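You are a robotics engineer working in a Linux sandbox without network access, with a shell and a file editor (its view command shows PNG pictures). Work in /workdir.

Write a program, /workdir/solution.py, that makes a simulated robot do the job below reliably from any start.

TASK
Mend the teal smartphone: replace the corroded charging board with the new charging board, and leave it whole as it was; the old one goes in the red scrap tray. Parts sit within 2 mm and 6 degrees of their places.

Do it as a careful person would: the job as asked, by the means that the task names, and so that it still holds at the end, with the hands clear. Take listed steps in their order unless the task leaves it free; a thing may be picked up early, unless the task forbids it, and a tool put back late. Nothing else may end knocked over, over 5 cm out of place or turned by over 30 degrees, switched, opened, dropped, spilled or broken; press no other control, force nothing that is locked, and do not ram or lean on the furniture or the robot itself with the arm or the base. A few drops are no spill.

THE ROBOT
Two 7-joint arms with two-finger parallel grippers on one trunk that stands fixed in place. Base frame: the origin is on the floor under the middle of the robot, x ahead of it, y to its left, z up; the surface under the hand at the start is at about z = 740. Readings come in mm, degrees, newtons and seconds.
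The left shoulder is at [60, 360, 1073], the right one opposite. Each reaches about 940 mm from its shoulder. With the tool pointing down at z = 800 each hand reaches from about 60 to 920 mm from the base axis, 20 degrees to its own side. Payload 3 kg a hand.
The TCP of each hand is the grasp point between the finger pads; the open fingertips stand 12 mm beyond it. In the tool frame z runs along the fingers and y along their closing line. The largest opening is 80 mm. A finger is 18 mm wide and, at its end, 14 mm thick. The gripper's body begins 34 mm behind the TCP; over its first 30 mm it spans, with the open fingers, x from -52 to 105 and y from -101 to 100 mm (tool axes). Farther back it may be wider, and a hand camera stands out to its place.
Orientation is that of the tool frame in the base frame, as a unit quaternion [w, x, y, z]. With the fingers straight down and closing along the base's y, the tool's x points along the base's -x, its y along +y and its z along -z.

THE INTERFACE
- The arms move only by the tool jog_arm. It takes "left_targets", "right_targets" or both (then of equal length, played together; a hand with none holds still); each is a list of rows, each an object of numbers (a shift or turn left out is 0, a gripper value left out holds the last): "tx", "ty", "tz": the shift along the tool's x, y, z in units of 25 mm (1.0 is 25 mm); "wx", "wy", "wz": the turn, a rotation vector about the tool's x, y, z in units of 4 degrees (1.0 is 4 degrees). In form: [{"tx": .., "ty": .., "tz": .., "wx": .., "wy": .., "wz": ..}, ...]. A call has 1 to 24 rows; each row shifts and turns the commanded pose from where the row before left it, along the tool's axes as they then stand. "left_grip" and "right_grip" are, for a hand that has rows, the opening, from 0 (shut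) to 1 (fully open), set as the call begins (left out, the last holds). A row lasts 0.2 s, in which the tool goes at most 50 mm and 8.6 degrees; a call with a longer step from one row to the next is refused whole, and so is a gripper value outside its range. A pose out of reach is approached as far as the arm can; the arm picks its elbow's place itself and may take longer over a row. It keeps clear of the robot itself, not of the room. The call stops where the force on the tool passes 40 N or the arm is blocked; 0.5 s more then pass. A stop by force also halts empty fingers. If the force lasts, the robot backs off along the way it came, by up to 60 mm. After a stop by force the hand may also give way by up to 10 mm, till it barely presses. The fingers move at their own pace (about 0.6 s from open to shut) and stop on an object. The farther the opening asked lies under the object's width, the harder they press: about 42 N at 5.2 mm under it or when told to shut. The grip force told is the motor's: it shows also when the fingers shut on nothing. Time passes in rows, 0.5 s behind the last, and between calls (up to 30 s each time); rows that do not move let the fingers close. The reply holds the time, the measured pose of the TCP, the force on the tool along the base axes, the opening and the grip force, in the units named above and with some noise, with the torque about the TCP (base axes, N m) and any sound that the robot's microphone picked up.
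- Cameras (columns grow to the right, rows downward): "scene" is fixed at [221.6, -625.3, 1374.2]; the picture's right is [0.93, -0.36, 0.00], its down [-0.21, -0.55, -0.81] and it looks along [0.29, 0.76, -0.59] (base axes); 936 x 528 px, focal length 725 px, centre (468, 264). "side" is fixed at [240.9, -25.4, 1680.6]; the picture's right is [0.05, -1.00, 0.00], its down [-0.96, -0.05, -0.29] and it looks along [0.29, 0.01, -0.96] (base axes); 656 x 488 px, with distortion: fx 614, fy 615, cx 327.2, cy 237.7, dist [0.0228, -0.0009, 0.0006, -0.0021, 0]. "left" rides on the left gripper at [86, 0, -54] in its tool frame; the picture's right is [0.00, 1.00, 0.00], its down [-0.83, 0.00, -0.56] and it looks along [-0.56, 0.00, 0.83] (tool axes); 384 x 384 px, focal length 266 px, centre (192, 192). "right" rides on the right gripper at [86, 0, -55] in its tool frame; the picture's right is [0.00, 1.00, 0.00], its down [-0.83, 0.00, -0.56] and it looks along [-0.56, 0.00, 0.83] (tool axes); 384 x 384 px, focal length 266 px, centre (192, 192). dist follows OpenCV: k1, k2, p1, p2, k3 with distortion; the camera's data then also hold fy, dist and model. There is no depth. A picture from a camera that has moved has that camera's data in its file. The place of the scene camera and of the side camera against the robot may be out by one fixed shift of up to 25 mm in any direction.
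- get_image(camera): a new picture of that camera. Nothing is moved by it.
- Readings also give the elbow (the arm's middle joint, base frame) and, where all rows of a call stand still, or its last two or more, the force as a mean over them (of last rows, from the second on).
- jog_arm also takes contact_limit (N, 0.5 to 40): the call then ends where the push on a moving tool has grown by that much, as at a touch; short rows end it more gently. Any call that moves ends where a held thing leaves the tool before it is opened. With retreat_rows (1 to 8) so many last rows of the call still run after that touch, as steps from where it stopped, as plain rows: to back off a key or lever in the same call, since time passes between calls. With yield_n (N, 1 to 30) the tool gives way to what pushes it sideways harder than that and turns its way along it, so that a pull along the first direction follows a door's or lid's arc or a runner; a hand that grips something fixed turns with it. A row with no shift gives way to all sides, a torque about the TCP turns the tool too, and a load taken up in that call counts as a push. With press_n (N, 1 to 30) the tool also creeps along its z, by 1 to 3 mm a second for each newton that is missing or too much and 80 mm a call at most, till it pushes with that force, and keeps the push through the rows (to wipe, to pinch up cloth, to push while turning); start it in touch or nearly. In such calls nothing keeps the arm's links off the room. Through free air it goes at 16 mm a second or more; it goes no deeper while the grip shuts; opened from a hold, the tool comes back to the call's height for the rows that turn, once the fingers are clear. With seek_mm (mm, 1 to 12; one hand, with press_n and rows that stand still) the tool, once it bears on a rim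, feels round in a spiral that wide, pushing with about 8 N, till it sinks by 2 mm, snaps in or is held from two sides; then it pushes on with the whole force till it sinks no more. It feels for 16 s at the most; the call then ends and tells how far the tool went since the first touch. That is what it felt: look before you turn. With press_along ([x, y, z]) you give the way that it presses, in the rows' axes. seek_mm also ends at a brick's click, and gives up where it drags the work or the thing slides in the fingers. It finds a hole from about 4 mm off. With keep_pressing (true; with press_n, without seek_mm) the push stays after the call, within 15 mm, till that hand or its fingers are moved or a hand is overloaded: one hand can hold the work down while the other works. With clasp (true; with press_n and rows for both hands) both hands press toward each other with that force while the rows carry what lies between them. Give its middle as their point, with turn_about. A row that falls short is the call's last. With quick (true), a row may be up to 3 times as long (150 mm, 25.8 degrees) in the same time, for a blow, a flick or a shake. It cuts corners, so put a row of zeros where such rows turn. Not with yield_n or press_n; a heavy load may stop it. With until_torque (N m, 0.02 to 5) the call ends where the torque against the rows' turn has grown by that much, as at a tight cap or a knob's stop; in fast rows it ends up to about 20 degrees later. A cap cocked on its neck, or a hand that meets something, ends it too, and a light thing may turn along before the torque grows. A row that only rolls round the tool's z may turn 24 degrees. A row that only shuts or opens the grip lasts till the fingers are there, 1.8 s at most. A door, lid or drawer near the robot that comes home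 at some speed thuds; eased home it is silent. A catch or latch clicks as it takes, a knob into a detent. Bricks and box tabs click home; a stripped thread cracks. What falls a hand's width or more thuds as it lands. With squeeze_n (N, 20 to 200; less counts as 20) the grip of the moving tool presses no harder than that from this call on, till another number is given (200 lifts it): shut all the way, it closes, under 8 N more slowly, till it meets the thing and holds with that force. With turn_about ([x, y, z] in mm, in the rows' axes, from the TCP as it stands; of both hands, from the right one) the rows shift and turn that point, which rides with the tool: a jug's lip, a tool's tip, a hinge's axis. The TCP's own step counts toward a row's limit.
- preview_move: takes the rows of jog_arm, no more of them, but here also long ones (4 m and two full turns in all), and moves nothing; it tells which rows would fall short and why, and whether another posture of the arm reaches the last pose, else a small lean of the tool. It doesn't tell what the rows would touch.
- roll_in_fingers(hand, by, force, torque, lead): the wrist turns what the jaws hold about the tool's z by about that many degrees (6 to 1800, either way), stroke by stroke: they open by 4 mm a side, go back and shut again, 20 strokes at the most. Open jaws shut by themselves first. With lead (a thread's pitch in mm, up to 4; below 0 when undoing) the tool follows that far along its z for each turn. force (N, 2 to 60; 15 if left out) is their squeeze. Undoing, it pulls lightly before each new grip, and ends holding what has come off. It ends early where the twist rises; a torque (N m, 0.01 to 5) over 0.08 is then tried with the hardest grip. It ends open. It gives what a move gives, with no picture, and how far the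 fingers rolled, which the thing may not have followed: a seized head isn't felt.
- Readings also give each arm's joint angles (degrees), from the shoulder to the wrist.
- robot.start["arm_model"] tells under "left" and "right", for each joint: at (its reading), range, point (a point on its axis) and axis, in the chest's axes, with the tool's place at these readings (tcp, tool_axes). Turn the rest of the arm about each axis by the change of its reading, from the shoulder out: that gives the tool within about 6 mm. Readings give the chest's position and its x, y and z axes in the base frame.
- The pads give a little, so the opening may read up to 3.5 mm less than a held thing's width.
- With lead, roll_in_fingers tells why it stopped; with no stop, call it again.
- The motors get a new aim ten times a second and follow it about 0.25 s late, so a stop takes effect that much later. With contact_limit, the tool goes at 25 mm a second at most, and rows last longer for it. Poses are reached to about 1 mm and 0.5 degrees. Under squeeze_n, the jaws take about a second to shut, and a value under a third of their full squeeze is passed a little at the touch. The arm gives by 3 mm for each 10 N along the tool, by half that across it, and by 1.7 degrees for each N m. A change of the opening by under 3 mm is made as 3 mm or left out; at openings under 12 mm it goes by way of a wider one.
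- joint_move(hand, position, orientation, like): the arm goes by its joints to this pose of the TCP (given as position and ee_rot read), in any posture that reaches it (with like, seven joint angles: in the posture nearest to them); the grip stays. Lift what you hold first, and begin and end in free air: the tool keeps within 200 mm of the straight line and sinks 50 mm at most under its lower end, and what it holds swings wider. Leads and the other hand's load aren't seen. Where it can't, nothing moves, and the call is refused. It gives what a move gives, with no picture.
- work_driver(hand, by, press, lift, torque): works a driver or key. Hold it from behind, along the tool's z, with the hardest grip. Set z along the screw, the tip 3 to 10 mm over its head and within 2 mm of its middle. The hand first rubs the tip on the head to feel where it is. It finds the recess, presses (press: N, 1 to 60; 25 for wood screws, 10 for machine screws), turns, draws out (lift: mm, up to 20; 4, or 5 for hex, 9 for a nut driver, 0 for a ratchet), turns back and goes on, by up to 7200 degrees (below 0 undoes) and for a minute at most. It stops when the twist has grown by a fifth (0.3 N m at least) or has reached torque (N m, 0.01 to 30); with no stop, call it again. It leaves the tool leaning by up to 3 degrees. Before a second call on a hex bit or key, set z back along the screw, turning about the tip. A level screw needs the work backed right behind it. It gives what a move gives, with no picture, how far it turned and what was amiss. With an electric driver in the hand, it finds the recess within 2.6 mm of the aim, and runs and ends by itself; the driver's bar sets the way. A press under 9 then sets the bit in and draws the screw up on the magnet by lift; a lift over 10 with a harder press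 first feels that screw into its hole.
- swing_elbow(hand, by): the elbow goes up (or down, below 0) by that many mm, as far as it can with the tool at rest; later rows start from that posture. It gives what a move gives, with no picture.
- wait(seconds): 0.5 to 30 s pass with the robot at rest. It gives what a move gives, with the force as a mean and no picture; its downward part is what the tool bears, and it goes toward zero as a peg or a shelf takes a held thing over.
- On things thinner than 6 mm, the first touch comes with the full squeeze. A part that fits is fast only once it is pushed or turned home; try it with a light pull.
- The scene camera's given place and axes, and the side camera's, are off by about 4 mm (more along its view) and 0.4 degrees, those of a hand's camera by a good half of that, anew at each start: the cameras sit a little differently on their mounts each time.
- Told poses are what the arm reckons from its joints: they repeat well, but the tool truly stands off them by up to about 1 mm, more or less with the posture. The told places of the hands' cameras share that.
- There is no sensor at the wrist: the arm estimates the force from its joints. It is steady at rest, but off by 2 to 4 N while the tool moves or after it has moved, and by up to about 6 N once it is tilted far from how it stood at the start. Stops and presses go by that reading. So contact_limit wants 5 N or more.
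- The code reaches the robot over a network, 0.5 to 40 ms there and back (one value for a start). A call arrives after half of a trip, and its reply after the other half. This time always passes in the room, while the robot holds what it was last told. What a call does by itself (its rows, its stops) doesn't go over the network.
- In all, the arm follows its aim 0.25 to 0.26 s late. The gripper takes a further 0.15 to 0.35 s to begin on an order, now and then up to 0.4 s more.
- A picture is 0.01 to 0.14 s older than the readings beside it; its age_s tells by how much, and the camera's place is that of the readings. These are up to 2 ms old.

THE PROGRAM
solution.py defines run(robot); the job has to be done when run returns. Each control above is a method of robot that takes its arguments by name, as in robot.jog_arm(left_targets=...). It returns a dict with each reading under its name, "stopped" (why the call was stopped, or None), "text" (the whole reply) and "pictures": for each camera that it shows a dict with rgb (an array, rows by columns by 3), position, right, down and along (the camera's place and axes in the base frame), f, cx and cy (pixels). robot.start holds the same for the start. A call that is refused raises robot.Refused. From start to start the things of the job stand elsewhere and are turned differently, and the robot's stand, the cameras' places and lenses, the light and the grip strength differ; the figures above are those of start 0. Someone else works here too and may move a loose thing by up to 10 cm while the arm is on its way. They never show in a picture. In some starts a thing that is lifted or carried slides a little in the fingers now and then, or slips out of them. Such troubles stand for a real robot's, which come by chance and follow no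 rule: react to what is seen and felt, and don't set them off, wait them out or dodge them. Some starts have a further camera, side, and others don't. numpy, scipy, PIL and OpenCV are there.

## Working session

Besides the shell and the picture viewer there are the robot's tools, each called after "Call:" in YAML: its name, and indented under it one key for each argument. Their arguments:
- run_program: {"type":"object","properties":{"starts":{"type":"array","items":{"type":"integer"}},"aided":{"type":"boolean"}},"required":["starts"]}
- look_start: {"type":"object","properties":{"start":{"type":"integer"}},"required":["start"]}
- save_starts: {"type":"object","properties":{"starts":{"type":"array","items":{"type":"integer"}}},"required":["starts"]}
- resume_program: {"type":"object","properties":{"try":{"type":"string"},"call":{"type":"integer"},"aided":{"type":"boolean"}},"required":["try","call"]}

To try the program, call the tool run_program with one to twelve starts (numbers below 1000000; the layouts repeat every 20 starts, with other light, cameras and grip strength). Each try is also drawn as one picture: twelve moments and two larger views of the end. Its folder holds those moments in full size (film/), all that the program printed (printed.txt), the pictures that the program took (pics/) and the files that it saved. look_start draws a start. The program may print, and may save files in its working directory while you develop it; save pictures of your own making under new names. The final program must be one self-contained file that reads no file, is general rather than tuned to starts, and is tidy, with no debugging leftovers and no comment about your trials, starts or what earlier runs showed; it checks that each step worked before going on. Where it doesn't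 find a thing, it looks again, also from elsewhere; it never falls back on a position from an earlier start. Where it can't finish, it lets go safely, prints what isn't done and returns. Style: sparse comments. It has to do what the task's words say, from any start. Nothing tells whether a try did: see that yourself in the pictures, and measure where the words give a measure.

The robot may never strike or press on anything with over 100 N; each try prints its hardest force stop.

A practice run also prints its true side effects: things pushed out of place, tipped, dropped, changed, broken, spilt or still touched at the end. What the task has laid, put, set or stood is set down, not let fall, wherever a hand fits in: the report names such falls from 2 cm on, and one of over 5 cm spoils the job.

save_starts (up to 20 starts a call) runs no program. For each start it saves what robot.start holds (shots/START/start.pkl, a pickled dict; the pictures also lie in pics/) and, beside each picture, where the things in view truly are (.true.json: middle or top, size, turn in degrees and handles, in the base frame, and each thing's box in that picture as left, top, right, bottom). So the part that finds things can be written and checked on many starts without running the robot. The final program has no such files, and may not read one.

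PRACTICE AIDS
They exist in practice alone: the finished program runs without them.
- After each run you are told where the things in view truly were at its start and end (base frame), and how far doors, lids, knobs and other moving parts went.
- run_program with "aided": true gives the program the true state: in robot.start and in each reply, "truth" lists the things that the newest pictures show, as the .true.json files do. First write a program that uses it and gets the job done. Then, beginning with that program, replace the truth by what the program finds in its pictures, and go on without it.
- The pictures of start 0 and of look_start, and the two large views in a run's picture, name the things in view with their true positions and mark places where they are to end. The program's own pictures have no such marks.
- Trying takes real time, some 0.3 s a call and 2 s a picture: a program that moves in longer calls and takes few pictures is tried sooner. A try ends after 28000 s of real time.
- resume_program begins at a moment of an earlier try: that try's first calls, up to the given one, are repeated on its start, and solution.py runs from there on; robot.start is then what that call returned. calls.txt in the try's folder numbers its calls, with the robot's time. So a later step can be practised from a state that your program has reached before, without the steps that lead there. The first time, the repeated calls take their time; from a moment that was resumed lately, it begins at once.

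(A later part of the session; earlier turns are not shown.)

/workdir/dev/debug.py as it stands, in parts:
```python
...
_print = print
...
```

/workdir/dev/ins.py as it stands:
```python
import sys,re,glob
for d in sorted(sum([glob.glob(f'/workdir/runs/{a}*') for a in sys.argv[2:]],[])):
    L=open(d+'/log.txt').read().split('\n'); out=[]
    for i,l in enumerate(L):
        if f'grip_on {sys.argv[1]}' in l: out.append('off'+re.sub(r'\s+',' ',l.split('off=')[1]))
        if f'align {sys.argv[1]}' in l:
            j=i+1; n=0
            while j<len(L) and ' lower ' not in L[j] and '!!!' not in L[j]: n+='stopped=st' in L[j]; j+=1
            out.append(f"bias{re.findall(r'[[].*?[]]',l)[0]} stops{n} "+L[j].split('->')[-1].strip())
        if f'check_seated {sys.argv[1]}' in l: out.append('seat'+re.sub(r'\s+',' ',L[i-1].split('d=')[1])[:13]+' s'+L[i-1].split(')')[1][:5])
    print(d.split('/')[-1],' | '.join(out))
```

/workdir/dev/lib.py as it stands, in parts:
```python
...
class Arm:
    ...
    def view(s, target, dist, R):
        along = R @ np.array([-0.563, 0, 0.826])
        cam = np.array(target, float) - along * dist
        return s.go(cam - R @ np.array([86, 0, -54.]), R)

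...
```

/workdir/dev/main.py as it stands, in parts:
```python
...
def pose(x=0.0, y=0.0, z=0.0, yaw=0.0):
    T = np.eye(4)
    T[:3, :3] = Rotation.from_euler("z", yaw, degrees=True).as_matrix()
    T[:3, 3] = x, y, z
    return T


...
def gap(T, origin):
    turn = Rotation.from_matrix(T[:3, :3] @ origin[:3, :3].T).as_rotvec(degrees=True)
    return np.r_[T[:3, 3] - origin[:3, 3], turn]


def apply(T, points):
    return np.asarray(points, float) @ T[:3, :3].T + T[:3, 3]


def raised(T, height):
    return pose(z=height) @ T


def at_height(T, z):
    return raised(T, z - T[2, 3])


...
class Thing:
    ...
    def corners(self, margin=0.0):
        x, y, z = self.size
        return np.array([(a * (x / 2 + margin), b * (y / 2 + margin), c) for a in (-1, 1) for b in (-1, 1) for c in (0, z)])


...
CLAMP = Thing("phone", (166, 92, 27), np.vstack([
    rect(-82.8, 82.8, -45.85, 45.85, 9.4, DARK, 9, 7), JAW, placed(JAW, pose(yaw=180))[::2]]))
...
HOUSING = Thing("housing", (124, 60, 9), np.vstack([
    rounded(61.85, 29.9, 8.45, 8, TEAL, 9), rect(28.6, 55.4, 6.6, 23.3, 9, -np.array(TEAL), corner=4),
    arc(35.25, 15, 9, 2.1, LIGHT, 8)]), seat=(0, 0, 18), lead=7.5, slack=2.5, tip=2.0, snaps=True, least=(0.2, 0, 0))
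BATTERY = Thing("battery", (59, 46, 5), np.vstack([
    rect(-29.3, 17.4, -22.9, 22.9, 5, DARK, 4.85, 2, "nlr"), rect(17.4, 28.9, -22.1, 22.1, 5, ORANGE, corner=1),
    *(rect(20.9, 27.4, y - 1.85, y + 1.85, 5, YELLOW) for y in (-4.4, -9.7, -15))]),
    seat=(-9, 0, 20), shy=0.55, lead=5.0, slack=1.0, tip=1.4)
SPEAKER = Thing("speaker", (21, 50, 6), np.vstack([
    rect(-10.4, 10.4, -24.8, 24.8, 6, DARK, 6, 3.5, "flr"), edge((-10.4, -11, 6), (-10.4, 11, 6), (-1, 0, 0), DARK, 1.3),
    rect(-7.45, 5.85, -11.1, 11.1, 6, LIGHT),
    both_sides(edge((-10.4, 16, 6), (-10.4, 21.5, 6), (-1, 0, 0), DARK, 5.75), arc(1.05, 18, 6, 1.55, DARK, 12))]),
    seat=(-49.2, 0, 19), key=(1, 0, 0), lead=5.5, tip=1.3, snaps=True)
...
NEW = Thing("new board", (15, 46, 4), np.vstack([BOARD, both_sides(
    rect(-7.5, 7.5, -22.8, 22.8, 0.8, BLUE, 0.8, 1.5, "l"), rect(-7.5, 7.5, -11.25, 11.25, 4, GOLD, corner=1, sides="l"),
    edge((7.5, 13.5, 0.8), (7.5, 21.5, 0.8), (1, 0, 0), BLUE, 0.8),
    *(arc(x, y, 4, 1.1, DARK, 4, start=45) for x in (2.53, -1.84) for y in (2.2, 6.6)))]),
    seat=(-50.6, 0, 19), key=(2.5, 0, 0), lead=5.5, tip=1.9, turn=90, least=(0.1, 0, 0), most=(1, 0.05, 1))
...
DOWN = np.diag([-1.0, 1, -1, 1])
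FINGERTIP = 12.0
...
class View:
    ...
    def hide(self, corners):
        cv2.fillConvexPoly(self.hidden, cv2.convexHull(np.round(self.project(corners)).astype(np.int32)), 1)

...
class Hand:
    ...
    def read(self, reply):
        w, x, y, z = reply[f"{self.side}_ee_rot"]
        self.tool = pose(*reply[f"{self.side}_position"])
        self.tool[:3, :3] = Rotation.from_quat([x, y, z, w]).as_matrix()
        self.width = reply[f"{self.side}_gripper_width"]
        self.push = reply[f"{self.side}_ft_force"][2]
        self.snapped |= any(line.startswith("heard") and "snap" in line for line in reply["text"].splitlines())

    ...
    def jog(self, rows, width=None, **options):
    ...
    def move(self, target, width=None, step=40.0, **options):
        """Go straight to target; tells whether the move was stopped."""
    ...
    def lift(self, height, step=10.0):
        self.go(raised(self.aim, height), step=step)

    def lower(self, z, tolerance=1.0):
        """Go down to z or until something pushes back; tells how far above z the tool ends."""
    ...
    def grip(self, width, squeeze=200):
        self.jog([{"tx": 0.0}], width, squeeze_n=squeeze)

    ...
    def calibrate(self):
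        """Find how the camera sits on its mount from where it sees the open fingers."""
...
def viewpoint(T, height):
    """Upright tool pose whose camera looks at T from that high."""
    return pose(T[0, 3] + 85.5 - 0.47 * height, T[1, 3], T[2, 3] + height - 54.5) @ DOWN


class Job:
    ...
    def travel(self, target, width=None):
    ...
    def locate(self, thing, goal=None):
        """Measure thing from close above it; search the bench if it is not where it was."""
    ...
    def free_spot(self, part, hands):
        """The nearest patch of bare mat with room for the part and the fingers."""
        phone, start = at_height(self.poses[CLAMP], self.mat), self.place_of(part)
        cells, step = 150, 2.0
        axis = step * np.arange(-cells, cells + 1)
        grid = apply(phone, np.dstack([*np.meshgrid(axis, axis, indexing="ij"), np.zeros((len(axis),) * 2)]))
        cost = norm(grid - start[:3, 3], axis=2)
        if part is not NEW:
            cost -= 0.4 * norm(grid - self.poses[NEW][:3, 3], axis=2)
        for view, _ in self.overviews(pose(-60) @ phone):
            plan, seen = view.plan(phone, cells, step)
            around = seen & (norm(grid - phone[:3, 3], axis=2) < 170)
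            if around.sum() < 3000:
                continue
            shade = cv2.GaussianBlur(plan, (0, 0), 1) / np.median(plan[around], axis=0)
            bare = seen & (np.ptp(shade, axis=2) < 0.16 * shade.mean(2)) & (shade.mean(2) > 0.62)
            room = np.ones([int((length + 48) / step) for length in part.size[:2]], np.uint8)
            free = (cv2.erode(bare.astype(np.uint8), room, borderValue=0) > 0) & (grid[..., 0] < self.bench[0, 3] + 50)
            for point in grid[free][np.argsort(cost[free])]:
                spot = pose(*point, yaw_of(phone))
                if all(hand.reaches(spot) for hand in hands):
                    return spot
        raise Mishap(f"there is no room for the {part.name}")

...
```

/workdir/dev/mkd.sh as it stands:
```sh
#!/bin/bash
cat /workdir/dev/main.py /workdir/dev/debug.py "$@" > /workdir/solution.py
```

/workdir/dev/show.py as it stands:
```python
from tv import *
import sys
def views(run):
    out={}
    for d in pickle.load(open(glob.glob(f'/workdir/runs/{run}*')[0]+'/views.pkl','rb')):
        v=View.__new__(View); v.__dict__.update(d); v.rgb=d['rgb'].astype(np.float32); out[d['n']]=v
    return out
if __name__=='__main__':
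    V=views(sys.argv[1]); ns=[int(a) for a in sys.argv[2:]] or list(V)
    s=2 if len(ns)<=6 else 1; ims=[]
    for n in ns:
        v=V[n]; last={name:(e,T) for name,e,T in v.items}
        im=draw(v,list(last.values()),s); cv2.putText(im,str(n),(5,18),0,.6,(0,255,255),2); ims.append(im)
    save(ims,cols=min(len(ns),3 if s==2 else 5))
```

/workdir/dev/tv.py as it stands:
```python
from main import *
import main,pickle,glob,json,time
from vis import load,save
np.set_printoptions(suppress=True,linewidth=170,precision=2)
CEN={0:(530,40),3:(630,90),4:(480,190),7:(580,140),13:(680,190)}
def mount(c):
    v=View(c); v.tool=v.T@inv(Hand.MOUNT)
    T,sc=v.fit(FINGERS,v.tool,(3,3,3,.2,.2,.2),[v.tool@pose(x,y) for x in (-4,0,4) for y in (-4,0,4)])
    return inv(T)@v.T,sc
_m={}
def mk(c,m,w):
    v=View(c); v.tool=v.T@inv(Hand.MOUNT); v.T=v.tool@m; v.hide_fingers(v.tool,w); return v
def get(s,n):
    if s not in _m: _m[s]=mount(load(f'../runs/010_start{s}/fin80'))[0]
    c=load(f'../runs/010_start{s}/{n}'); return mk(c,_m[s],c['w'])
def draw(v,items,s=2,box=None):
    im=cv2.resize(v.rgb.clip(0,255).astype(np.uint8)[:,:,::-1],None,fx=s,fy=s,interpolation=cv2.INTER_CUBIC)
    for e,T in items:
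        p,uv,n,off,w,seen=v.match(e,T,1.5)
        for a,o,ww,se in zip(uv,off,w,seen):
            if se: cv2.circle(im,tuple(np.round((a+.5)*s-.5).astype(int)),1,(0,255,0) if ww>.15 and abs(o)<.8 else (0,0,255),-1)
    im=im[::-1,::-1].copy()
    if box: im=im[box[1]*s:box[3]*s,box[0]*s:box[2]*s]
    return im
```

View /workdir/runs/020_start41/film.png

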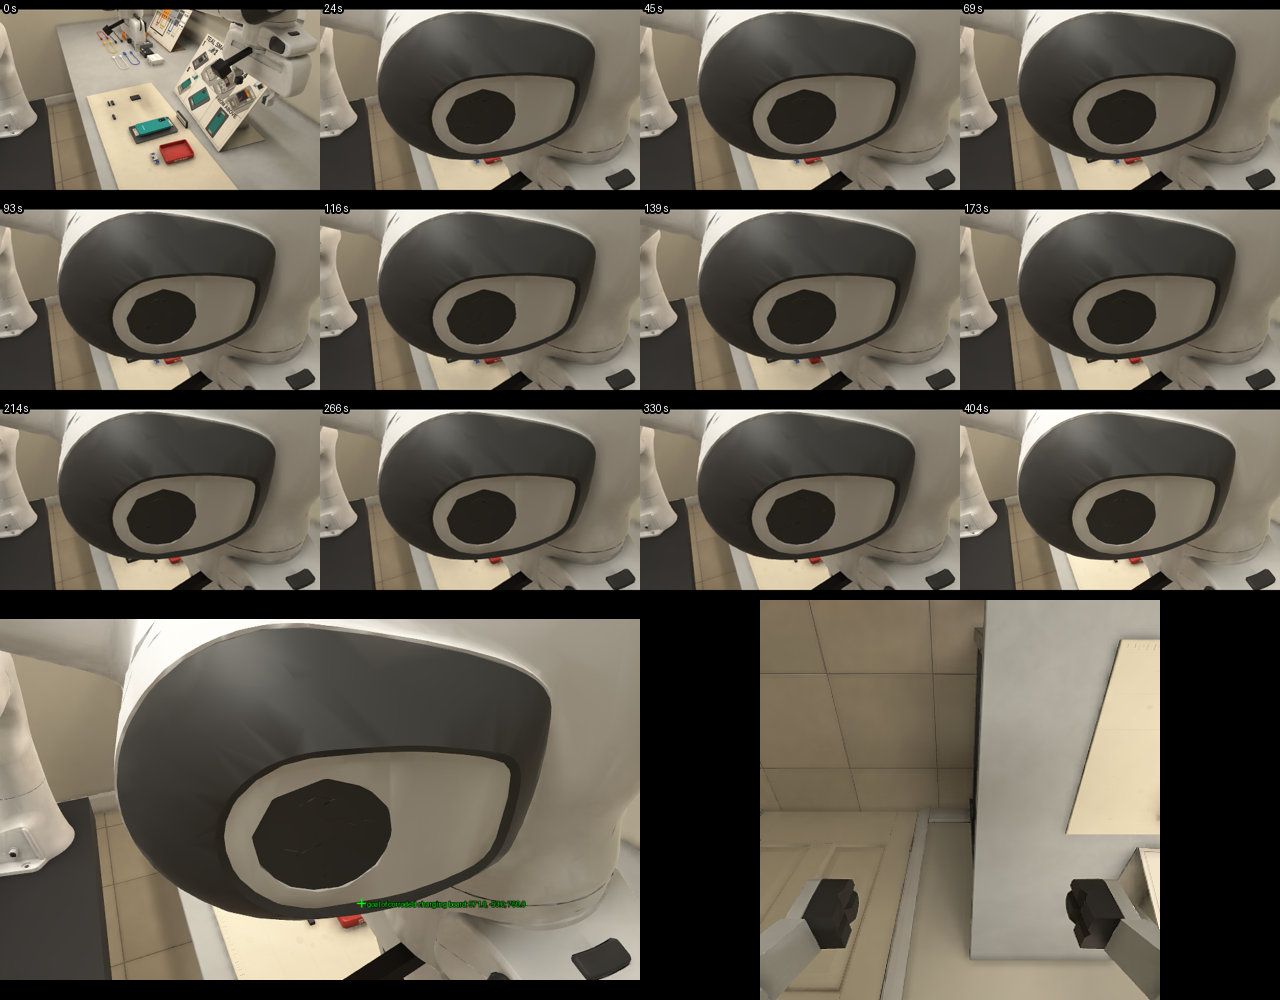

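```bash
cd /workdir/dev; sed -n 1,24p ../runs/020_start41/log.txt | cut -c1-140; python3 show.py 020_start41 9 10 12; grep -h "free_spot" ../runs/020_*/log.txt | cut -c1-100 | head -40
```

```text
6.0 #4 grip 80 -> None w=79.9 z=1061.4
      pic1 fit fingers [(468.8,99.8,1061.3 y-0.0 t0.0) 0.98] d=[-2.65 -0.43 -0.33  0.04  0.02 -0.02]
      pic2 find phone [(529.4,90.2,746.6 y-0.1 t0.2) 0.92]
      pic3 fit phone [(529.5,89.7,746.2 y-0.2 t0.2) 0.90] d=[ 0.09 -0.54 -0.44 -0.06  0.   -0.03]
9.5 #10 grip 80 -> None w=79.9 z=961.5
      pic4 fit fingers [(485.5,89.7,961.2 y-0.0 t0.0) 0.96] d=[-2.66 -0.44 -0.31  0.05  0.02 -0.01]
      pic5 find phone [(529.6,90.1,746.8 y-0.1 t0.0) 0.89]
10.8 #13 locate phone -> (529.6,90.1,746.8 y-0.1 t0.0) 
      pic6 find new board [(479.6,-45.8,750.9 y0.0 t0.2) 0.95]
      pic7 find new board [(479.6,-44.9,752.4 y-0.1 t0.1) 0.95]
      pic7 fit new board [(479.6,-44.9,752.5 y-0.1 t0.4) 0.95] d=[-0.01  0.04  0.04  0.02  0.31 -0.01]
15.5 #17 locate new board -> (479.6,-44.9,752.4 y-0.1 t0.0) 
      pic8 find scrap tray [(555.8,-49.8,745.9 y175.1 t0.0) 1.00]
      pic9 find scrap tray [(556.7,-49.7,745.4 y-4.9 t0.0) 1.00]
20.2 #21 locate scrap tray -> (556.7,-49.7,745.4 y-4.9 t0.0) 
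22.0 #23 free_spot housing [] -> (539.8,184.0,746.8 y-0.1 t0.0) 
      pic11 fit phone [(529.7,89.8,746.0 y-0.1 t0.1) 0.77] d=[ 0.14 -0.22 -0.84  0.02 -0.06 -0.  ]
25.9 #28 settle (529.7,89.8,786.0 y-0.1 t0.0) 0.60 -> None err=[-0.5   0.24 -0.53  0.    0.   -0.13]
27.6 #29 lower 777.97 0.60 -> 0.23 F=1.0
29.4 #30 grip 0 200 -> None w=59.3 z=778.3
30.9    ['heard: pop'] stopped=None z=789.4 F=[0.0, -0.9, -1.3] w=59.3
30.9 #31 pick housing (529.6,90.1,764.8 y-0.1 t0.0) -> None 
36.8 #35 lower 760.81 0.60 -> -0.11 F=0.3
38.8 #37 lay housing (539.8,184.0,746.8 y-0.1 t0.0) -> None 
25.1 #23 free_spot housing [] -> (641.0,243.6,747.2 y0.1 t0.0) 
46.0 #42 free_spot battery [] -> (492.3,189.0,747.2 y0.1 t0.0) 
66.8 #61 free_spot speaker [] -> (512.5,115.2,747.2 y0.1 t0.0) 
87.6 #81 free_spot corroded board [] -> (472.5,120.8,747.2 y0.1 t0.0) 
125.4 #114 free_spot new board [] -> (544.6,3.6,747.2 y0.1 t0.0) 
22.0 #23 free_spot housing [] -> (539.8,184.0,746.8 y-0.1 t0.0) 
41.9 #41 free_spot battery [] -> (421.5,-3.9,746.8 y-0.1 t0.0) 
63.1 #61 free_spot speaker [] -> (411.8,118.4,746.8 y-0.1 t0.0) 
83.7 #80 free_spot corroded board [] -> (380.1,192.2,746.8 y-0.1 t0.0) 
122.3 #112 free_spot new board [] -> (371.6,66.3,746.8 y-0.0 t0.0) 
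29.2 #31 free_spot housing [] -> (488.7,241.6,746.4 y0.2 t0.0) 
49.5 #49 free_spot battery [] -> (507.7,46.0,746.4 y0.2 t0.0) 
68.2 #65 free_spot speaker [] -> (361.7,167.4,746.4 y0.2 t0.0) 
90.2 #86 free_spot corroded board [] -> (364.0,95.8,746.4 y0.2 t0.0) 
128.0 #118 free_spot new board [] -> (390.5,5.3,746.4 y0.3 t0.0) 
23.4 #23 free_spot housing [] -> (640.1,242.1,746.5 y0.2 t0.0) 
44.0 #41 free_spot battery [] -> (492.5,73.0,746.5 y0.3 t0.0) 
63.9 #58 free_spot speaker [] -> (512.2,167.4,746.5 y0.3 t0.0) 
86.4 #79 free_spot corroded board [] -> (478.0,239.2,746.5 y0.3 t0.0) 
128.2 #115 free_spot new board [] -> (479.5,238.4,746.5 y0.4 t0.0) 
22.9 #23 free_spot housing [] -> (640.1,240.6,746.3 y0.1 t0.0) 
41.6 #39 free_spot battery [] -> (492.0,190.5,746.3 y0.1 t0.0) 
61.0 #56 free_spot speaker [] -> (512.0,115.0,746.3 y0.1 t0.0) 
82.7 #77 free_spot corroded board [] -> (471.7,120.7,746.3 y0.0 t0.0) 
121.1 #111 free_spot new board [] -> (543.2,6.8,746.3 y-0.1 t0.0) 
23.8 #23 free_spot housing [] -> (591.8,191.7,747.8 y-0.1 t0.0) 
44.8 #42 free_spot battery [] -> (443.0,140.2,747.8 y-0.1 t0.0) 
66.7 #62 free_spot speaker [] -> (463.3,64.9,747.8 y0.0 t0.0) 
91.9 #87 free_spot corroded board [] -> (421.2,69.6,747.8 y-0.1 t0.0) 
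135.7 #126 free_spot new board [] -> (493.6,-44.4,747.8 y0.2 t0.0) 
216.8 #216 free_spot battery [] -> (442.2,67.7,747.8 y0.1 t0.0) 
27.0 #29 free_spot housing [] -> (590.9,291.1,747.1 y-0.3 t0.0) 
45.9 #46 free_spot battery [] -> (442.5,239.8,747.1 y-0.2 t0.0) 
65.3 #64 free_spot speaker [] -> (459.9,165.5,747.1 y-0.2 t0.0) 
86.7 #85 free_spot corroded board [] -> (417.9,169.5,747.1 y-0.3 t0.0) 
123.5 #114 free_spot new board [] -> (493.6,53.2,747.1 y-0.2 t0.0) 
22.0 #23 free_spot housing [] -> (590.0,242.1,746.2 y-0.0 t0.0) 
40.4 #39 free_spot battery [] -> (471.9,46.4,746.2 y0.0 t0.0) 
62.4 #60 free_spot speaker [] -> (462.2,168.9,746.2 y0.0 t0.0) 
83.3 #81 free_spot corroded board [] -> (430.1,242.8,746.2 y0.0 t0.0) 
```

View /workdir/pics/z.png

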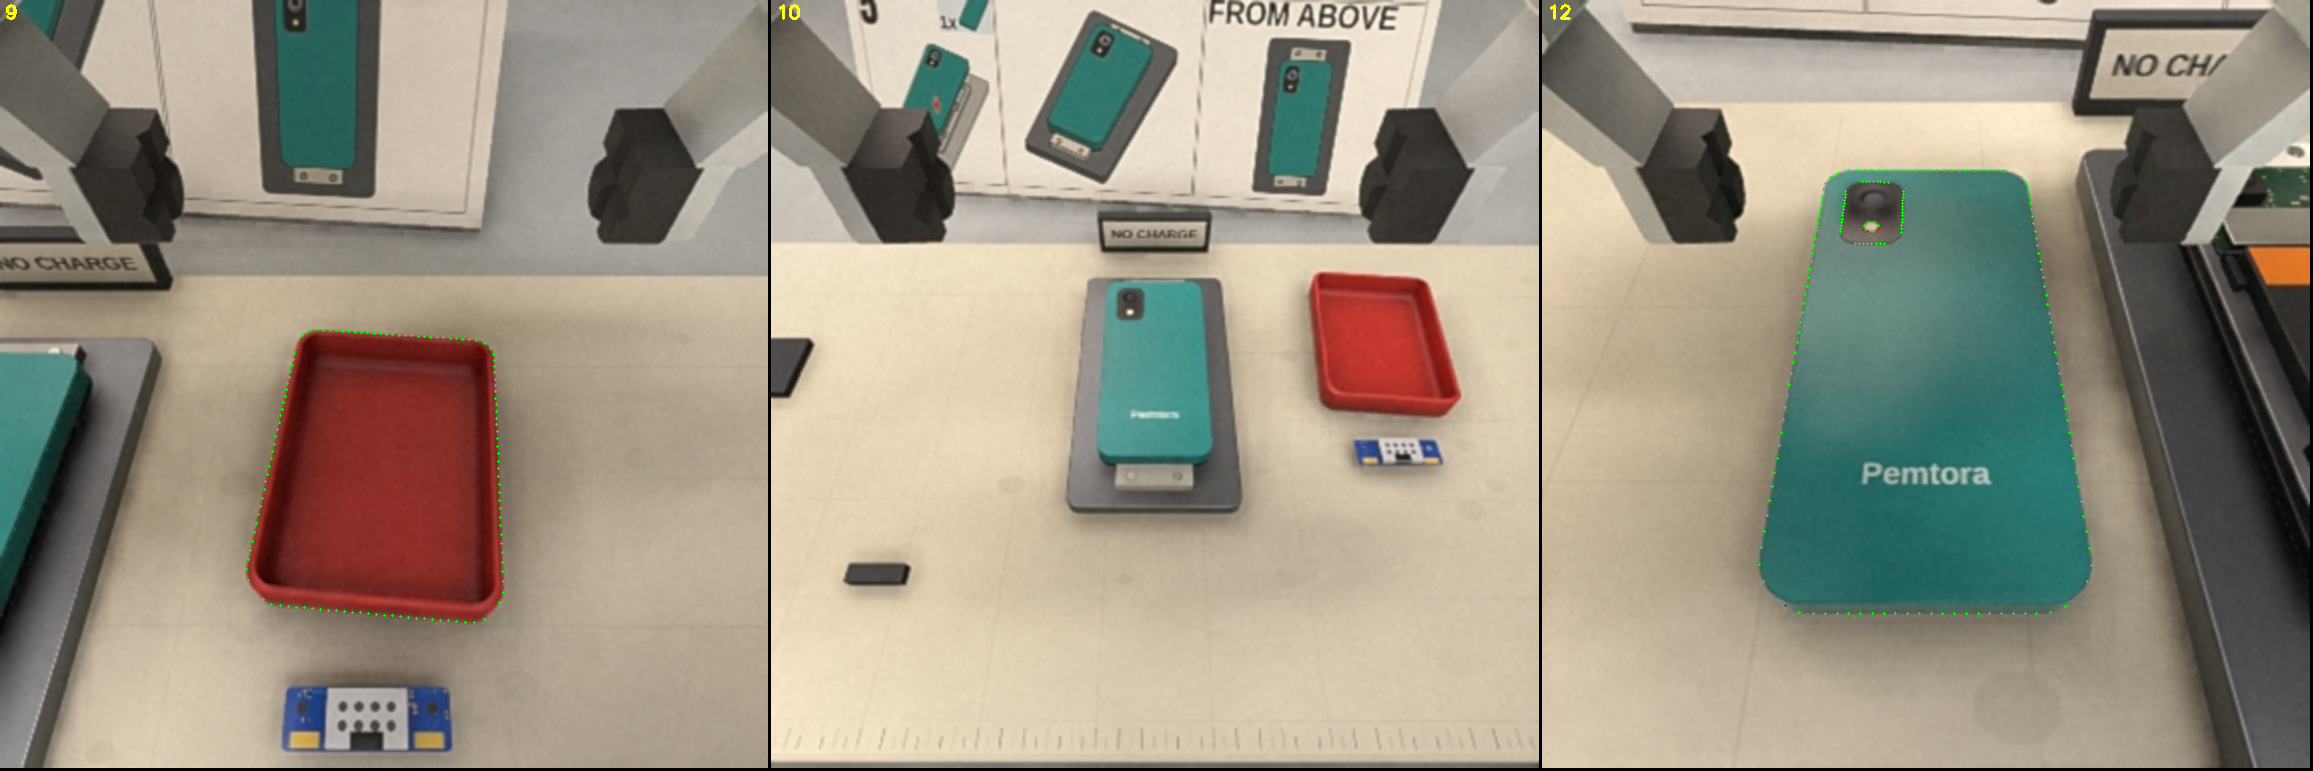

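```bash
cd /workdir; cat dev/x2.py | head -50; sed -n 300,316p runs/020_start41/calls.txt | cut -c1-160; cat dev/tv.py | head -50
```

```text
def run(robot):
    job = Job(robot); job.find_phone(); h = job.hand
    T = job.locate(NEW)
    spot = pose(T[0,3]-45, T[1,3]+5, 746)
    rng = np.random.default_rng(int(T[0,3]))
    first = True
    for i in range(36):
        sq = (20, 200)[i % 2]; soft = 0
        tip = rng.uniform(0.8, 2.5)
        z0 = 753 if first else 746
        tool = at_height(job.grasp(NEW, T, None), z0 + 12 + tip)
        h.go(raised(tool, 10), 27); c0=_last['calls']; h.lower(tool[2, 3], 0.3); c0=_last['calls']-c0
        z = h.tool[2, 3] - 12 - z0
        h.jog([{"tx": 0.0}], 0, squeeze_n=sq); w = h.width
        job.nominal = inv(tool) @ at_height(T, z0)
        h.lift(12)
        if w < 5: _print('lost', i, sq, z, w); h.grip(27); continue
        try: g = job.grip_on(NEW)
        except Mishap: _print('askew', i, sq, z, w); break
        off = gap(g, job.nominal)
        if first: job.travel(job.carry_pose(spot, job.nominal)); first = False
        low = (apply(h.tool @ g, NEW.corners())[:, 2].min())
        h.lower(h.tool[2,3] - (low - 746) - 0.3)
        want = h.tool @ g
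        if soft:
            h.grip(13.5); w1 = h.width; h.grip(16.5); w2 = h.width; h.grip(21)
        else:
            w1 = w2 = 0; h.grip(21)
        h.lift(20); h.grip(27)
        T, sc = job.measure(h.look(), NEW, level(want))
        d = inv(level(want)) @ T
        _print(f'{i} sq{sq} n{c0} e{z-tip:.1f} tip{z:.1f} w{w} roll{off[3]:.1f} pitch{off[4]:.1f} gz{g[2,3]-12:.1f} d=({d[0,3]:.1f},{d[1,3]:.1f},{yaw_of(d):.1f}) s{sc:.2f}')
        if sc < 0.7: break
        T = at_height(level(T), 746)
300 284.5 s jog_arm
301 285.9 s jog_arm
302 286.8 s jog_arm
303 288.0 s jog_arm
304 288.0 s get_image
305 289.1 s jog_arm
306 289.1 s get_image
307 290.0 s jog_arm
308 290.0 s get_image
309 291.2 s jog_arm
310 291.9 s jog_arm
311 292.6 s jog_arm
312 294.1 s jog_arm
313 295.4 s jog_arm
314 296.6 s jog_arm
315 297.9 s jog_arm
316 299.8 s jog_arm
from main import *
import main,pickle,glob,json,time
from vis import load,save
np.set_printoptions(suppress=True,linewidth=170,precision=2)
CEN={0:(530,40),3:(630,90),4:(480,190),7:(580,140),13:(680,190)}
def mount(c):
    v=View(c); v.tool=v.T@inv(Hand.MOUNT)
    T,sc=v.fit(FINGERS,v.tool,(3,3,3,.2,.2,.2),[v.tool@pose(x,y) for x in (-4,0,4) for y in (-4,0,4)])
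    return inv(T)@v.T,sc
_m={}
def mk(c,m,w):
    v=View(c); v.tool=v.T@inv(Hand.MOUNT); v.T=v.tool@m; v.hide_fingers(v.tool,w); return v
def get(s,n):
    if s not in _m: _m[s]=mount(load(f'../runs/010_start{s}/fin80'))[0]
    c=load(f'../runs/010_start{s}/{n}'); return mk(c,_m[s],c['w'])
def draw(v,items,s=2,box=None):
    im=cv2.resize(v.rgb.clip(0,255).astype(np.uint8)[:,:,::-1],None,fx=s,fy=s,interpolation=cv2.INTER_CUBIC)
    for e,T in items:
        p,uv,n,off,w,seen=v.match(e,T,1.5)
        for a,o,ww,se in zip(uv,off,w,seen):
            if se: cv2.circle(im,tuple(np.round((a+.5)*s-.5).astype(int)),1,(0,255,0) if ww>.15 and abs(o)<.8 else (0,0,255),-1)
    im=im[::-1,::-1].copy()
    if box: im=im[box[1]*s:box[3]*s,box[0]*s:box[2]*s]
    return im
```

```bash
cd /workdir; cat > dev/x3.py <<'EOF'

def _x(robot):
    job = Job(robot); h = job.hand
    job.poses[CLAMP] = job.bench = pose(529.7, 90.3, 746.2); job.mat = 746.2
    job.inside = {BATTERY, SPEAKER, NEW}
    job.travel(viewpoint(job.bench, 270), 80); h.calibrate()
    job.poses[HOUSING] = pose(540, 184, 746.2)
    for force, step, d in ((4, 3, (0, 15)), (8, 3, (0, 15)), (12, 3, (-15, 0))):
        T = job.locate(HOUSING)
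        tool = pose(*T[:2, 3], T[2, 3] + 9 + FINGERTIP) @ DOWN
        job.travel(raised(tool, 10), 0); h.grip(0)
        r = h.lower(tool[2, 3] - 3)
        h.jog([{"tx": 0.0}] * 3, press_n=force)
        h.aim = at_height(h.aim, h.tool[2, 3])
        st = h.move(pose(*d) @ h.aim, step=step, press_n=force)
        _print('pushed', st, h.push, h.tool[:3, 3])
        h.jog([{"tx": 0.0}] * 4, press_n=1)
        h.aim = h.tool; h.lift(20)
        T2 = job.locate(HOUSING)
        _print(force, r, d, gap(T2, T))
_run = _x
EOF
bash dev/mkd.sh dev/x3.py
```

```text
(no output)
```

Call:
resume_program:
  try: "020_start41"
  call: 306

```text
start 41: the program ran to its end; ended at 332 s after 41 calls; force stops 1, the hardest at 40 N; side effects: none; picture: runs/021_start41/film.png
truly, at the start (base frame, mm): new charging board middle [480.0, -45.0, 755.0], turned -90.0 degrees; teal housing middle [530.0, 90.0, 768.0], turned -90.0 degrees; mend scrap top [557.0, -50.0, 750.0], turned -5.0 degrees; clamped smartphone middle [530.0, 90.0, 758.0], turned -90.0 degrees; cream job board middle [500.0, 90.0, 759.0], turned -90.0 degrees; smartphone leaflet middle [807.0, 103.0, 873.0], turned -95.0 degrees; red scrap tray middle [557.0, -50.0, 756.0], turned -5.0 degrees
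truly, at the end (base frame, mm): new charging board middle [480.0, 90.0, 767.0], turned -90.0 degrees; black battery pack middle [521.0, 91.0, 769.0], turned -90.0 degrees; teal housing middle [537.0, 193.0, 751.0], turned -90.0 degrees; mend scrap top [571.0, -53.0, 750.0], turned -1.0 degrees; clamped smartphone middle [530.0, 90.0, 758.0], turned -90.0 degrees; cream job board middle [500.0, 90.0, 759.0], turned -90.0 degrees; red scrap tray middle [571.0, -53.0, 756.0], turned -1.0 degrees; smartphone leaflet middle [807.0, 103.0, 873.0], turned -95.0 degrees
pushed False 2.9 [540.4 198.3 767.5]
4 2.8382390429120505 (0, 15) [ 0.62  3.   -0.43  0.    0.    0.  ]
pushed False 8.4 [541.7 198.6 767.3]
8 2.9059458253436787 (0, 15) [ 0.45  7.01  0.2   0.    0.   -0.17]
pushed False 10.7 [531.1 193.1 767.2]
12 3.216795393925281 (-15, 0) [-3.74 -0.18 -0.15  0.    0.   -0.04]
sounds None
```

```bash
cd /workdir; python3 - <<'EOF'
p='dev/main.py'; s=open(p).read()
def rep(a,b,n=1):
    global s
    assert s.count(a)==n,(s.count(a),a)
    s=s.replace(a,b)
rep("""            plan, seen = view.plan(phone, cells, step)
            around""","""            for thing, T in self.poses.items():
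                view.hide(apply(T, thing.corners()))
            plan, seen = view.plan(phone, cells, step)
            around""")
rep("""            room = np.ones([int((length + 48) / step) for length in part.size[:2]], np.uint8)
""","""            room = np.ones([int((length + (56 if length == part.span else 44)) / step) for length in part.size[:2]], np.uint8)
""")
open(p,'w').write(s)
EOF
bash dev/mkd.sh; python3 dev/ins.py battery 020 2>/dev/null| cut -c1-220; grep -h -B1 -A1 "passed its limit" runs/020_*/log.txt | cut -c1-110; grep -h "heard: snap" runs/020_*/log.txt | cut -c1-100;  grep -h '!!!' runs/020_*/log.txt | sort | uniq -c
```

```text
020_start25 off[-0.21 -0.1 1.04 0.06 0.05 -0.69] | bias[0 0] stops0 0.19 F=-1.0 | seat[-0.17 0.19 - s 0.81
020_start41 off[ 0.1 -0. -0.28 0.25 0.13 -0.04] | bias[0 0] stops0 0.87 F=3.4 | seat[-0.26 0.32 - s 0.83
020_start42 off[ 0.38 -0.01 -0.15 0.3 0.33 0.06] | bias[0 0] stops0 0.24 F=3.2 | seat[-0.11 -0. -0 s 0.84
020_start45 off[-0.51 -0.11 0.13 0.13 -0.18 -0.21] | bias[0 0] stops0 0.78 F=2.3 | seat[-0.14 0.16 - s 0.84
020_start46 off[-1.26 -0.02 -0.14 0.45 0.18 0.01] | bias[0 0] stops0 0.39 F=2.5 | seat[-0.13 -0.08  s 0.84
020_start49 off[-0.06 -0. 1.1 0.22 -0.01 0.04] | bias[0 0] stops0 0.41 F=1.3 | seat[ 0.22 -0.12  s 0.81
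020_start51 off[-0.84 0.03 0.72 0.23 0.23 0.13] | bias[0 0] stops0 0.56 F=2.2 | seat[-0.05 0.17 - s 0.85
020_start52 off[-0.64 -0.01 -0.51 0.46 -0.13 -0.15] | bias[0 0] stops1 0.88 F=0.2 | seat[-0.08 -0.01  s 0.82
216.7 #213 lower 777.95 -> 1.65 F=4.8
222.1    ['heard: snap'] stopped=stopped in row 4 (left hand): the force on the tool passed its limit at 40 N 
224.2 #218 press  -> None z=777.2 F=1.3
--
169.8 #154 lower 777.06 -> 0.94 F=1.7
170.8    [] stopped=stopped in row 1 (left hand): the force on the tool passed its limit at 40 N (the readings
      pic36 fit phone [(630.3,141.0,746.5 y0.0 t0.0) 0.99] d=[ 0.03  0.18  0.41 -0.    0.02 -0.02]
216.6    ['heard: snap'] stopped=None z=779.2 F=[-6.9, 3.5, 18.8] w=49.1
297.4    ['heard: snap'] stopped=None z=778.2 F=[-8.0, 4.3, 26.5] w=59.3
222.1    ['heard: snap'] stopped=stopped in row 4 (left hand): the force on the tool passed its limi
202.1    ['heard: snap'] stopped=None z=778.1 F=[-3.3, 2.8, 16.1] w=49.0
280.5    ['heard: snap'] stopped=None z=778.1 F=[-5.5, 5.8, 21.6] w=59.1
213.2    ['heard: snap'] stopped=None z=778.3 F=[-6.5, 3.1, 18.9] w=49.0
315.7    ['heard: snap'] stopped=None z=777.1 F=[-6.8, -0.7, 18.8] w=59.5
232.9    ['heard: snap'] stopped=None z=779.0 F=[-6.8, 3.9, 19.2] w=49.2
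280.0    ['heard: snap'] stopped=None z=777.8 F=[-10.3, 5.2, 25.8] w=59.2
207.8    ['heard: snap'] stopped=None z=779.8 F=[-7.0, 4.2, 20.9] w=48.7
279.1    ['heard: snap'] stopped=None z=777.8 F=[-9.8, 5.5, 26.4] w=59.2
173.3    ['heard: snap'] stopped=None z=779.1 F=[-7.2, 1.8, 18.7] w=49.0
227.3    ['heard: snap'] stopped=None z=777.6 F=[-7.6, 1.2, 21.4] w=59.0
191.5    ['heard: snap'] stopped=None z=778.5 F=[-7.7, 4.1, 18.5] w=49.0
262.1    ['heard: snap'] stopped=None z=777.0 F=[-8.8, 4.9, 21.8] w=59.2
      1 !!! Giving up (too many tries). Not done: fit the housing; check the scrap tray.
      7 !!! The phone is mended.
      8 !!! the fingers do not get down beside the housing; trying again
```

Call:
run_program:
  starts: [41,43,44,47,48,50,53,54,55,56,57,58]

```text
start 41: the program ran to its end; ended at 275 s after 271 calls; force stops 0; side effects: none; picture: runs/022_start41/film.png
truly, at the start (base frame, mm): new charging board middle [480.0, -45.0, 755.0], turned -90.0 degrees; teal housing middle [530.0, 90.0, 768.0], turned -90.0 degrees; mend scrap top [557.0, -50.0, 750.0], turned -5.0 degrees; clamped smartphone middle [530.0, 90.0, 758.0], turned -90.0 degrees; cream job board middle [500.0, 90.0, 759.0], turned -90.0 degrees; smartphone leaflet middle [807.0, 103.0, 873.0], turned -95.0 degrees; red scrap tray middle [557.0, -50.0, 756.0], turned -5.0 degrees
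truly, at the end (base frame, mm): new charging board middle [480.0, 91.0, 767.0], turned -90.0 degrees; teal housing middle [530.0, 90.0, 768.0], turned -90.0 degrees; corroded charging board middle [571.0, -53.0, 752.0], turned -87.0 degrees; mend scrap top [570.0, -53.0, 750.0], turned -2.0 degrees
267.6 The phone is mended.
sounds ['pop', 'pop', 'snap', 'snap']

start 43: the program ran to its end; ended at 283 s after 289 calls; force stops 0; side effects: none; picture: runs/022_start43/film.png
truly, at the start (base frame, mm): new charging board middle [580.0, -45.0, 755.0], turned -90.0 degrees; teal housing middle [630.0, 90.0, 768.0], turned -90.0 degrees; mend scrap top [601.0, -140.0, 750.0], turned -109.0 degrees; red scrap tray middle [601.0, -140.0, 756.0], turned -109.0 degrees; clamped smartphone middle [630.0, 90.0, 758.0], turned -90.0 degrees; cream job board middle [600.0, 90.0, 759.0], turned -90.0 degrees; smartphone leaflet middle [886.0, 156.0, 873.0], turned -91.0 degrees
truly, at the end (base frame, mm): new charging board middle [580.0, 93.0, 767.0], turned -90.0 degrees; teal housing middle [630.0, 93.0, 768.0], turned -90.0 degrees; corroded charging board middle [600.0, -139.0, 752.0], turned -90.0 degrees; mend scrap top [601.0, -140.0, 750.0], turned -109.0 degrees
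276.4 The phone is mended.
sounds ['pop', 'pop', 'snap', 'snap']

start 44: the program ran to its end; ended at 189 s after 170 calls; force stops 1, the hardest at 40 N; side effects: none; picture: runs/022_start44/film.png
truly, at the start (base frame, mm): new charging board middle [430.0, 55.0, 755.0], turned -90.0 degrees; teal housing middle [480.0, 190.0, 768.0], turned -90.0 degrees; mend scrap top [511.0, 4.0, 750.0], turned 8.0 degrees; red scrap tray middle [511.0, 4.0, 756.0], turned 8.0 degrees; smartphone leaflet middle [732.0, 75.0, 873.0], turned -92.0 degrees; clamped smartphone middle [480.0, 190.0, 758.0], turned -90.0 degrees; cream job board middle [450.0, 190.0, 759.0], turned -90.0 degrees
truly, at the end (base frame, mm): new charging board middle [430.0, 55.0, 755.0], turned -90.0 degrees; teal housing middle [481.0, 195.0, 768.0], turned -90.0 degrees; mend scrap top [511.0, 4.0, 750.0], turned 8.0 degrees; clamped smartphone middle [481.0, 195.0, 758.0], turned -90.0 degrees; cream job board middle [450.0, 190.0, 759.0], turned -90.0 degrees
34.0 the housing does not come loose; trying again
55.5 the housing does not come loose; trying again
76.2 the housing does not come loose; trying again
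95.7 the housing does not come loose; trying again
115.8 the housing does not come loose; trying again
140.7 the housing does not come loose; trying again
163.9 the housing does not come loose; trying again
183.2 the housing does not come loose; trying again
183.2 Giving up (too many tries). Not done: take out the housing; take out the battery; take out the speaker; put the corroded board in the scrap tray; fit the new board; fit the speaker; fit the battery; fit the housing; check the scrap tray.
sounds ['pop', 'snap']

start 47: the program ran to its end; ended at 277 s after 268 calls; force stops 0; side effects: none; picture: runs/022_start47/film.png
truly, at the start (base frame, mm): new charging board middle [530.0, 5.0, 755.0], turned -90.0 degrees; teal housing middle [580.0, 140.0, 768.0], turned -90.0 degrees; mend scrap top [615.0, 8.0, 750.0], turned 20.0 degrees; clamped smartphone middle [580.0, 140.0, 758.0], turned -90.0 degrees; cream job board middle [550.0, 140.0, 759.0], turned -90.0 degrees; smartphone leaflet middle [832.0, 219.0, 873.0], turned -92.0 degrees; red scrap tray middle [615.0, 8.0, 756.0], turned 20.0 degrees
truly, at the end (base frame, mm): new charging board middle [529.0, 141.0, 767.0], turned -90.0 degrees; teal housing middle [580.0, 141.0, 768.0], turned -90.0 degrees; corroded charging board middle [630.0, 10.0, 752.0], turned -91.0 degrees; mend scrap top [629.0, 12.0, 750.0], turned 19.0 degrees
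53.3 the battery slipped out; trying again
268.1 The phone is mended.
sounds ['pop', 'pop', 'snap', 'snap']

start 48: the program ran to its end; ended at 263 s after 263 calls; force stops 0; side effects: none; picture: runs/022_start48/film.png
truly, at the start (base frame, mm): new charging board middle [430.0, 55.0, 755.0], turned -90.0 degrees; teal housing middle [480.0, 190.0, 768.0], turned -90.0 degrees; mend scrap top [408.0, -39.0, 750.0], turned -157.0 degrees; red scrap tray middle [408.0, -39.0, 756.0], turned -157.0 degrees; clamped smartphone middle [480.0, 190.0, 758.0], turned -90.0 degrees; cream job board middle [450.0, 190.0, 759.0], turned -90.0 degrees; smartphone leaflet middle [760.0, 156.0, 873.0], turned -82.0 degrees
truly, at the end (base frame, mm): new charging board middle [430.0, 192.0, 767.0], turned -90.0 degrees; teal housing middle [480.0, 192.0, 768.0], turned -90.0 degrees; corroded charging board middle [409.0, -39.0, 752.0], turned -91.0 degrees; mend scrap top [408.0, -39.0, 750.0], turned -157.0 degrees; clamped smartphone middle [480.0, 192.0, 758.0], turned -90.0 degrees; cream job board middle [450.0, 190.0, 759.0], turned -90.0 degrees
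256.8 The phone is mended.
sounds ['pop', 'pop', 'snap', 'snap']

start 50: the program ran to its end; ended at 276 s after 286 calls; force stops 0; side effects: none; picture: runs/022_start50/film.png
truly, at the start (base frame, mm): new charging board middle [530.0, -95.0, 755.0], turned -90.0 degrees; teal housing middle [580.0, 40.0, 768.0], turned -90.0 degrees; mend scrap top [519.0, -183.0, 750.0], turned -163.0 degrees; red scrap tray middle [519.0, -183.0, 756.0], turned -163.0 degrees; clamped smartphone middle [580.0, 40.0, 758.0], turned -90.0 degrees; cream job board middle [550.0, 40.0, 759.0], turned -90.0 degrees; smartphone leaflet middle [853.0, 27.0, 873.0], turned -95.0 degrees
truly, at the end (base frame, mm): new charging board middle [530.0, 41.0, 767.0], turned -90.0 degrees; teal housing middle [580.0, 40.0, 768.0], turned -90.0 degrees; corroded charging board middle [519.0, -183.0, 752.0], turned -91.0 degrees; mend scrap top [519.0, -183.0, 750.0], turned -162.0 degrees; red scrap tray middle [519.0, -183.0, 756.0], turned -162.0 degrees; white usb lead middle [637.0, 653.0, 742.0]
268.0 The phone is mended.
sounds ['pop', 'pop', 'snap', 'snap']

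start 53: the program ran to its end; ended at 313 s after 334 calls; force stops 0; side effects: none; picture: runs/022_start53/film.png
truly, at the start (base frame, mm): new charging board middle [630.0, 55.0, 755.0], turned -90.0 degrees; teal housing middle [680.0, 190.0, 768.0], turned -90.0 degrees; mend scrap top [705.0, -55.0, 750.0], turned -90.0 degrees; red scrap tray middle [705.0, -55.0, 756.0], turned -90.0 degrees; cream job board middle [650.0, 190.0, 759.0], turned -90.0 degrees; clamped smartphone middle [680.0, 190.0, 758.0], turned -90.0 degrees
truly, at the end (base frame, mm): new charging board middle [630.0, 190.0, 767.0], turned -90.0 degrees; teal housing middle [680.0, 190.0, 768.0], turned -90.0 degrees; corroded charging board middle [705.0, -54.0, 752.0], turned -90.0 degrees; mend scrap top [705.0, -55.0, 750.0], turned -90.0 degrees
306.7 The phone is mended.
sounds ['pop', 'pop', 'snap', 'snap']

start 54: the program ran to its end; ended at 309 s after 307 calls; force stops 0; side effects: none; picture: runs/022_start54/film.png
truly, at the start (base frame, mm): new charging board middle [630.0, -95.0, 755.0], turned -90.0 degrees; teal housing middle [680.0, 40.0, 768.0], turned -90.0 degrees; mend scrap top [714.0, -120.0, 750.0], turned -76.0 degrees; cream job board middle [650.0, 40.0, 759.0], turned -90.0 degrees; clamped smartphone middle [680.0, 40.0, 758.0], turned -90.0 degrees; red scrap tray middle [714.0, -120.0, 756.0], turned -76.0 degrees
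truly, at the end (base frame, mm): new charging board middle [630.0, 40.0, 767.0], turned -90.0 degrees; teal housing middle [681.0, 40.0, 768.0], turned -90.0 degrees; corroded charging board middle [715.0, -120.0, 752.0], turned -90.0 degrees; mend scrap top [714.0, -120.0, 750.0], turned -76.0 degrees
303.0 The phone is mended.
sounds ['pop', 'pop', 'snap', 'snap']

start 55: the program ran to its end; ended at 258 s after 258 calls; force stops 0; side effects: none; picture: runs/022_start55/film.png
truly, at the start (base frame, mm): new charging board middle [580.0, 55.0, 755.0], turned -90.0 degrees; teal housing middle [630.0, 190.0, 768.0], turned -90.0 degrees; mend scrap top [655.0, -55.0, 750.0], turned -90.0 degrees; red scrap tray middle [655.0, -55.0, 756.0], turned -90.0 degrees; clamped smartphone middle [630.0, 190.0, 758.0], turned -90.0 degrees; cream job board middle [600.0, 190.0, 759.0], turned -90.0 degrees; smartphone leaflet middle [888.0, 244.0, 873.0], turned -86.0 degrees
truly, at the end (base frame, mm): new charging board middle [580.0, 188.0, 767.0], turned -90.0 degrees; teal housing middle [630.0, 189.0, 768.0], turned -90.0 degrees; corroded charging board middle [657.0, -55.0, 752.0], turned -90.0 degrees; mend scrap top [655.0, -55.0, 750.0], turned -90.0 degrees; cream job board middle [600.0, 190.0, 759.0], turned -90.0 degrees
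251.1 The phone is mended.
sounds ['pop', 'pop', 'snap', 'snap']

start 56: the program ran to its end; ended at 310 s after 315 calls; force stops 0; side effects: none; picture: runs/022_start56/film.png
truly, at the start (base frame, mm): new charging board middle [530.0, 5.0, 755.0], turned -90.0 degrees; teal housing middle [580.0, 140.0, 768.0], turned -90.0 degrees; mend scrap top [605.0, -105.0, 750.0], turned -90.0 degrees; red scrap tray middle [605.0, -105.0, 756.0], turned -90.0 degrees; clamped smartphone middle [580.0, 140.0, 758.0], turned -90.0 degrees; cream job board middle [550.0, 140.0, 759.0], turned -90.0 degrees; smartphone leaflet middle [845.0, 188.0, 873.0], turned -91.0 degrees
truly, at the end (base frame, mm): new charging board middle [529.0, 143.0, 767.0], turned -90.0 degrees; teal housing middle [580.0, 142.0, 768.0], turned -90.0 degrees; corroded charging board middle [606.0, -105.0, 752.0], turned -89.0 degrees; mend scrap top [605.0, -105.0, 750.0], turned -90.0 degrees
303.4 The phone is mended.
sounds ['pop', 'pop', 'snap', 'snap']

start 57: the program ran to its end; ended at 542 s after 496 calls; force stops 0; side effects: none; picture: runs/022_start57/film.png
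truly, at the start (base frame, mm): new charging board middle [530.0, 55.0, 755.0], turned -90.0 degrees; teal housing middle [580.0, 190.0, 768.0], turned -90.0 degrees; mend scrap top [605.0, -55.0, 750.0], turned -90.0 degrees; clamped smartphone middle [580.0, 190.0, 758.0], turned -90.0 degrees; cream job board middle [550.0, 190.0, 759.0], turned -90.0 degrees; red scrap tray middle [605.0, -55.0, 756.0], turned -90.0 degrees
truly, at the end (base frame, mm): new charging board middle [530.0, 55.0, 755.0], turned -90.0 degrees; teal housing middle [593.0, 302.0, 751.0], turned -90.0 degrees; mend scrap top [605.0, -55.0, 750.0], turned -90.0 degrees; cream job board middle [550.0, 190.0, 759.0], turned -90.0 degrees; clamped smartphone middle [580.0, 190.0, 758.0], turned -90.0 degrees
60.5 the battery slipped out; trying again
125.1 the battery is not to be seen; trying again
191.7 the battery is not to be seen; trying again
263.1 the battery is not to be seen; trying again
331.7 the battery is not to be seen; trying again
401.6 the battery is not to be seen; trying again
473.1 the battery is not to be seen; trying again
538.0 the battery is not to be seen; trying again
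538.0 Giving up (too many tries). Not done: take out the battery; take out the speaker; put the corroded board in the scrap tray; fit the new board; fit the speaker; fit the battery; fit the housing; check the scrap tray.
sounds ['pop']

start 58: the program ran to its end; ended at 307 s after 310 calls; force stops 0; side effects: none; picture: runs/022_start58/film.png
truly, at the start (base frame, mm): new charging board middle [580.0, -95.0, 755.0], turned -90.0 degrees; teal housing middle [630.0, 40.0, 768.0], turned -90.0 degrees; mend scrap top [667.0, -109.0, 750.0], turned -147.0 degrees; red scrap tray middle [667.0, -109.0, 756.0], turned -147.0 degrees; clamped smartphone middle [630.0, 40.0, 758.0], turned -90.0 degrees; cream job board middle [600.0, 40.0, 759.0], turned -90.0 degrees
truly, at the end (base frame, mm): new charging board middle [580.0, 40.0, 767.0], turned -90.0 degrees; teal housing middle [630.0, 40.0, 768.0], turned -90.0 degrees; corroded charging board middle [674.0, -112.0, 752.0], turned -92.0 degrees; mend scrap top [673.0, -112.0, 750.0], turned -150.0 degrees
299.6 The phone is mended.
sounds ['pop', 'pop', 'snap', 'snap']
```

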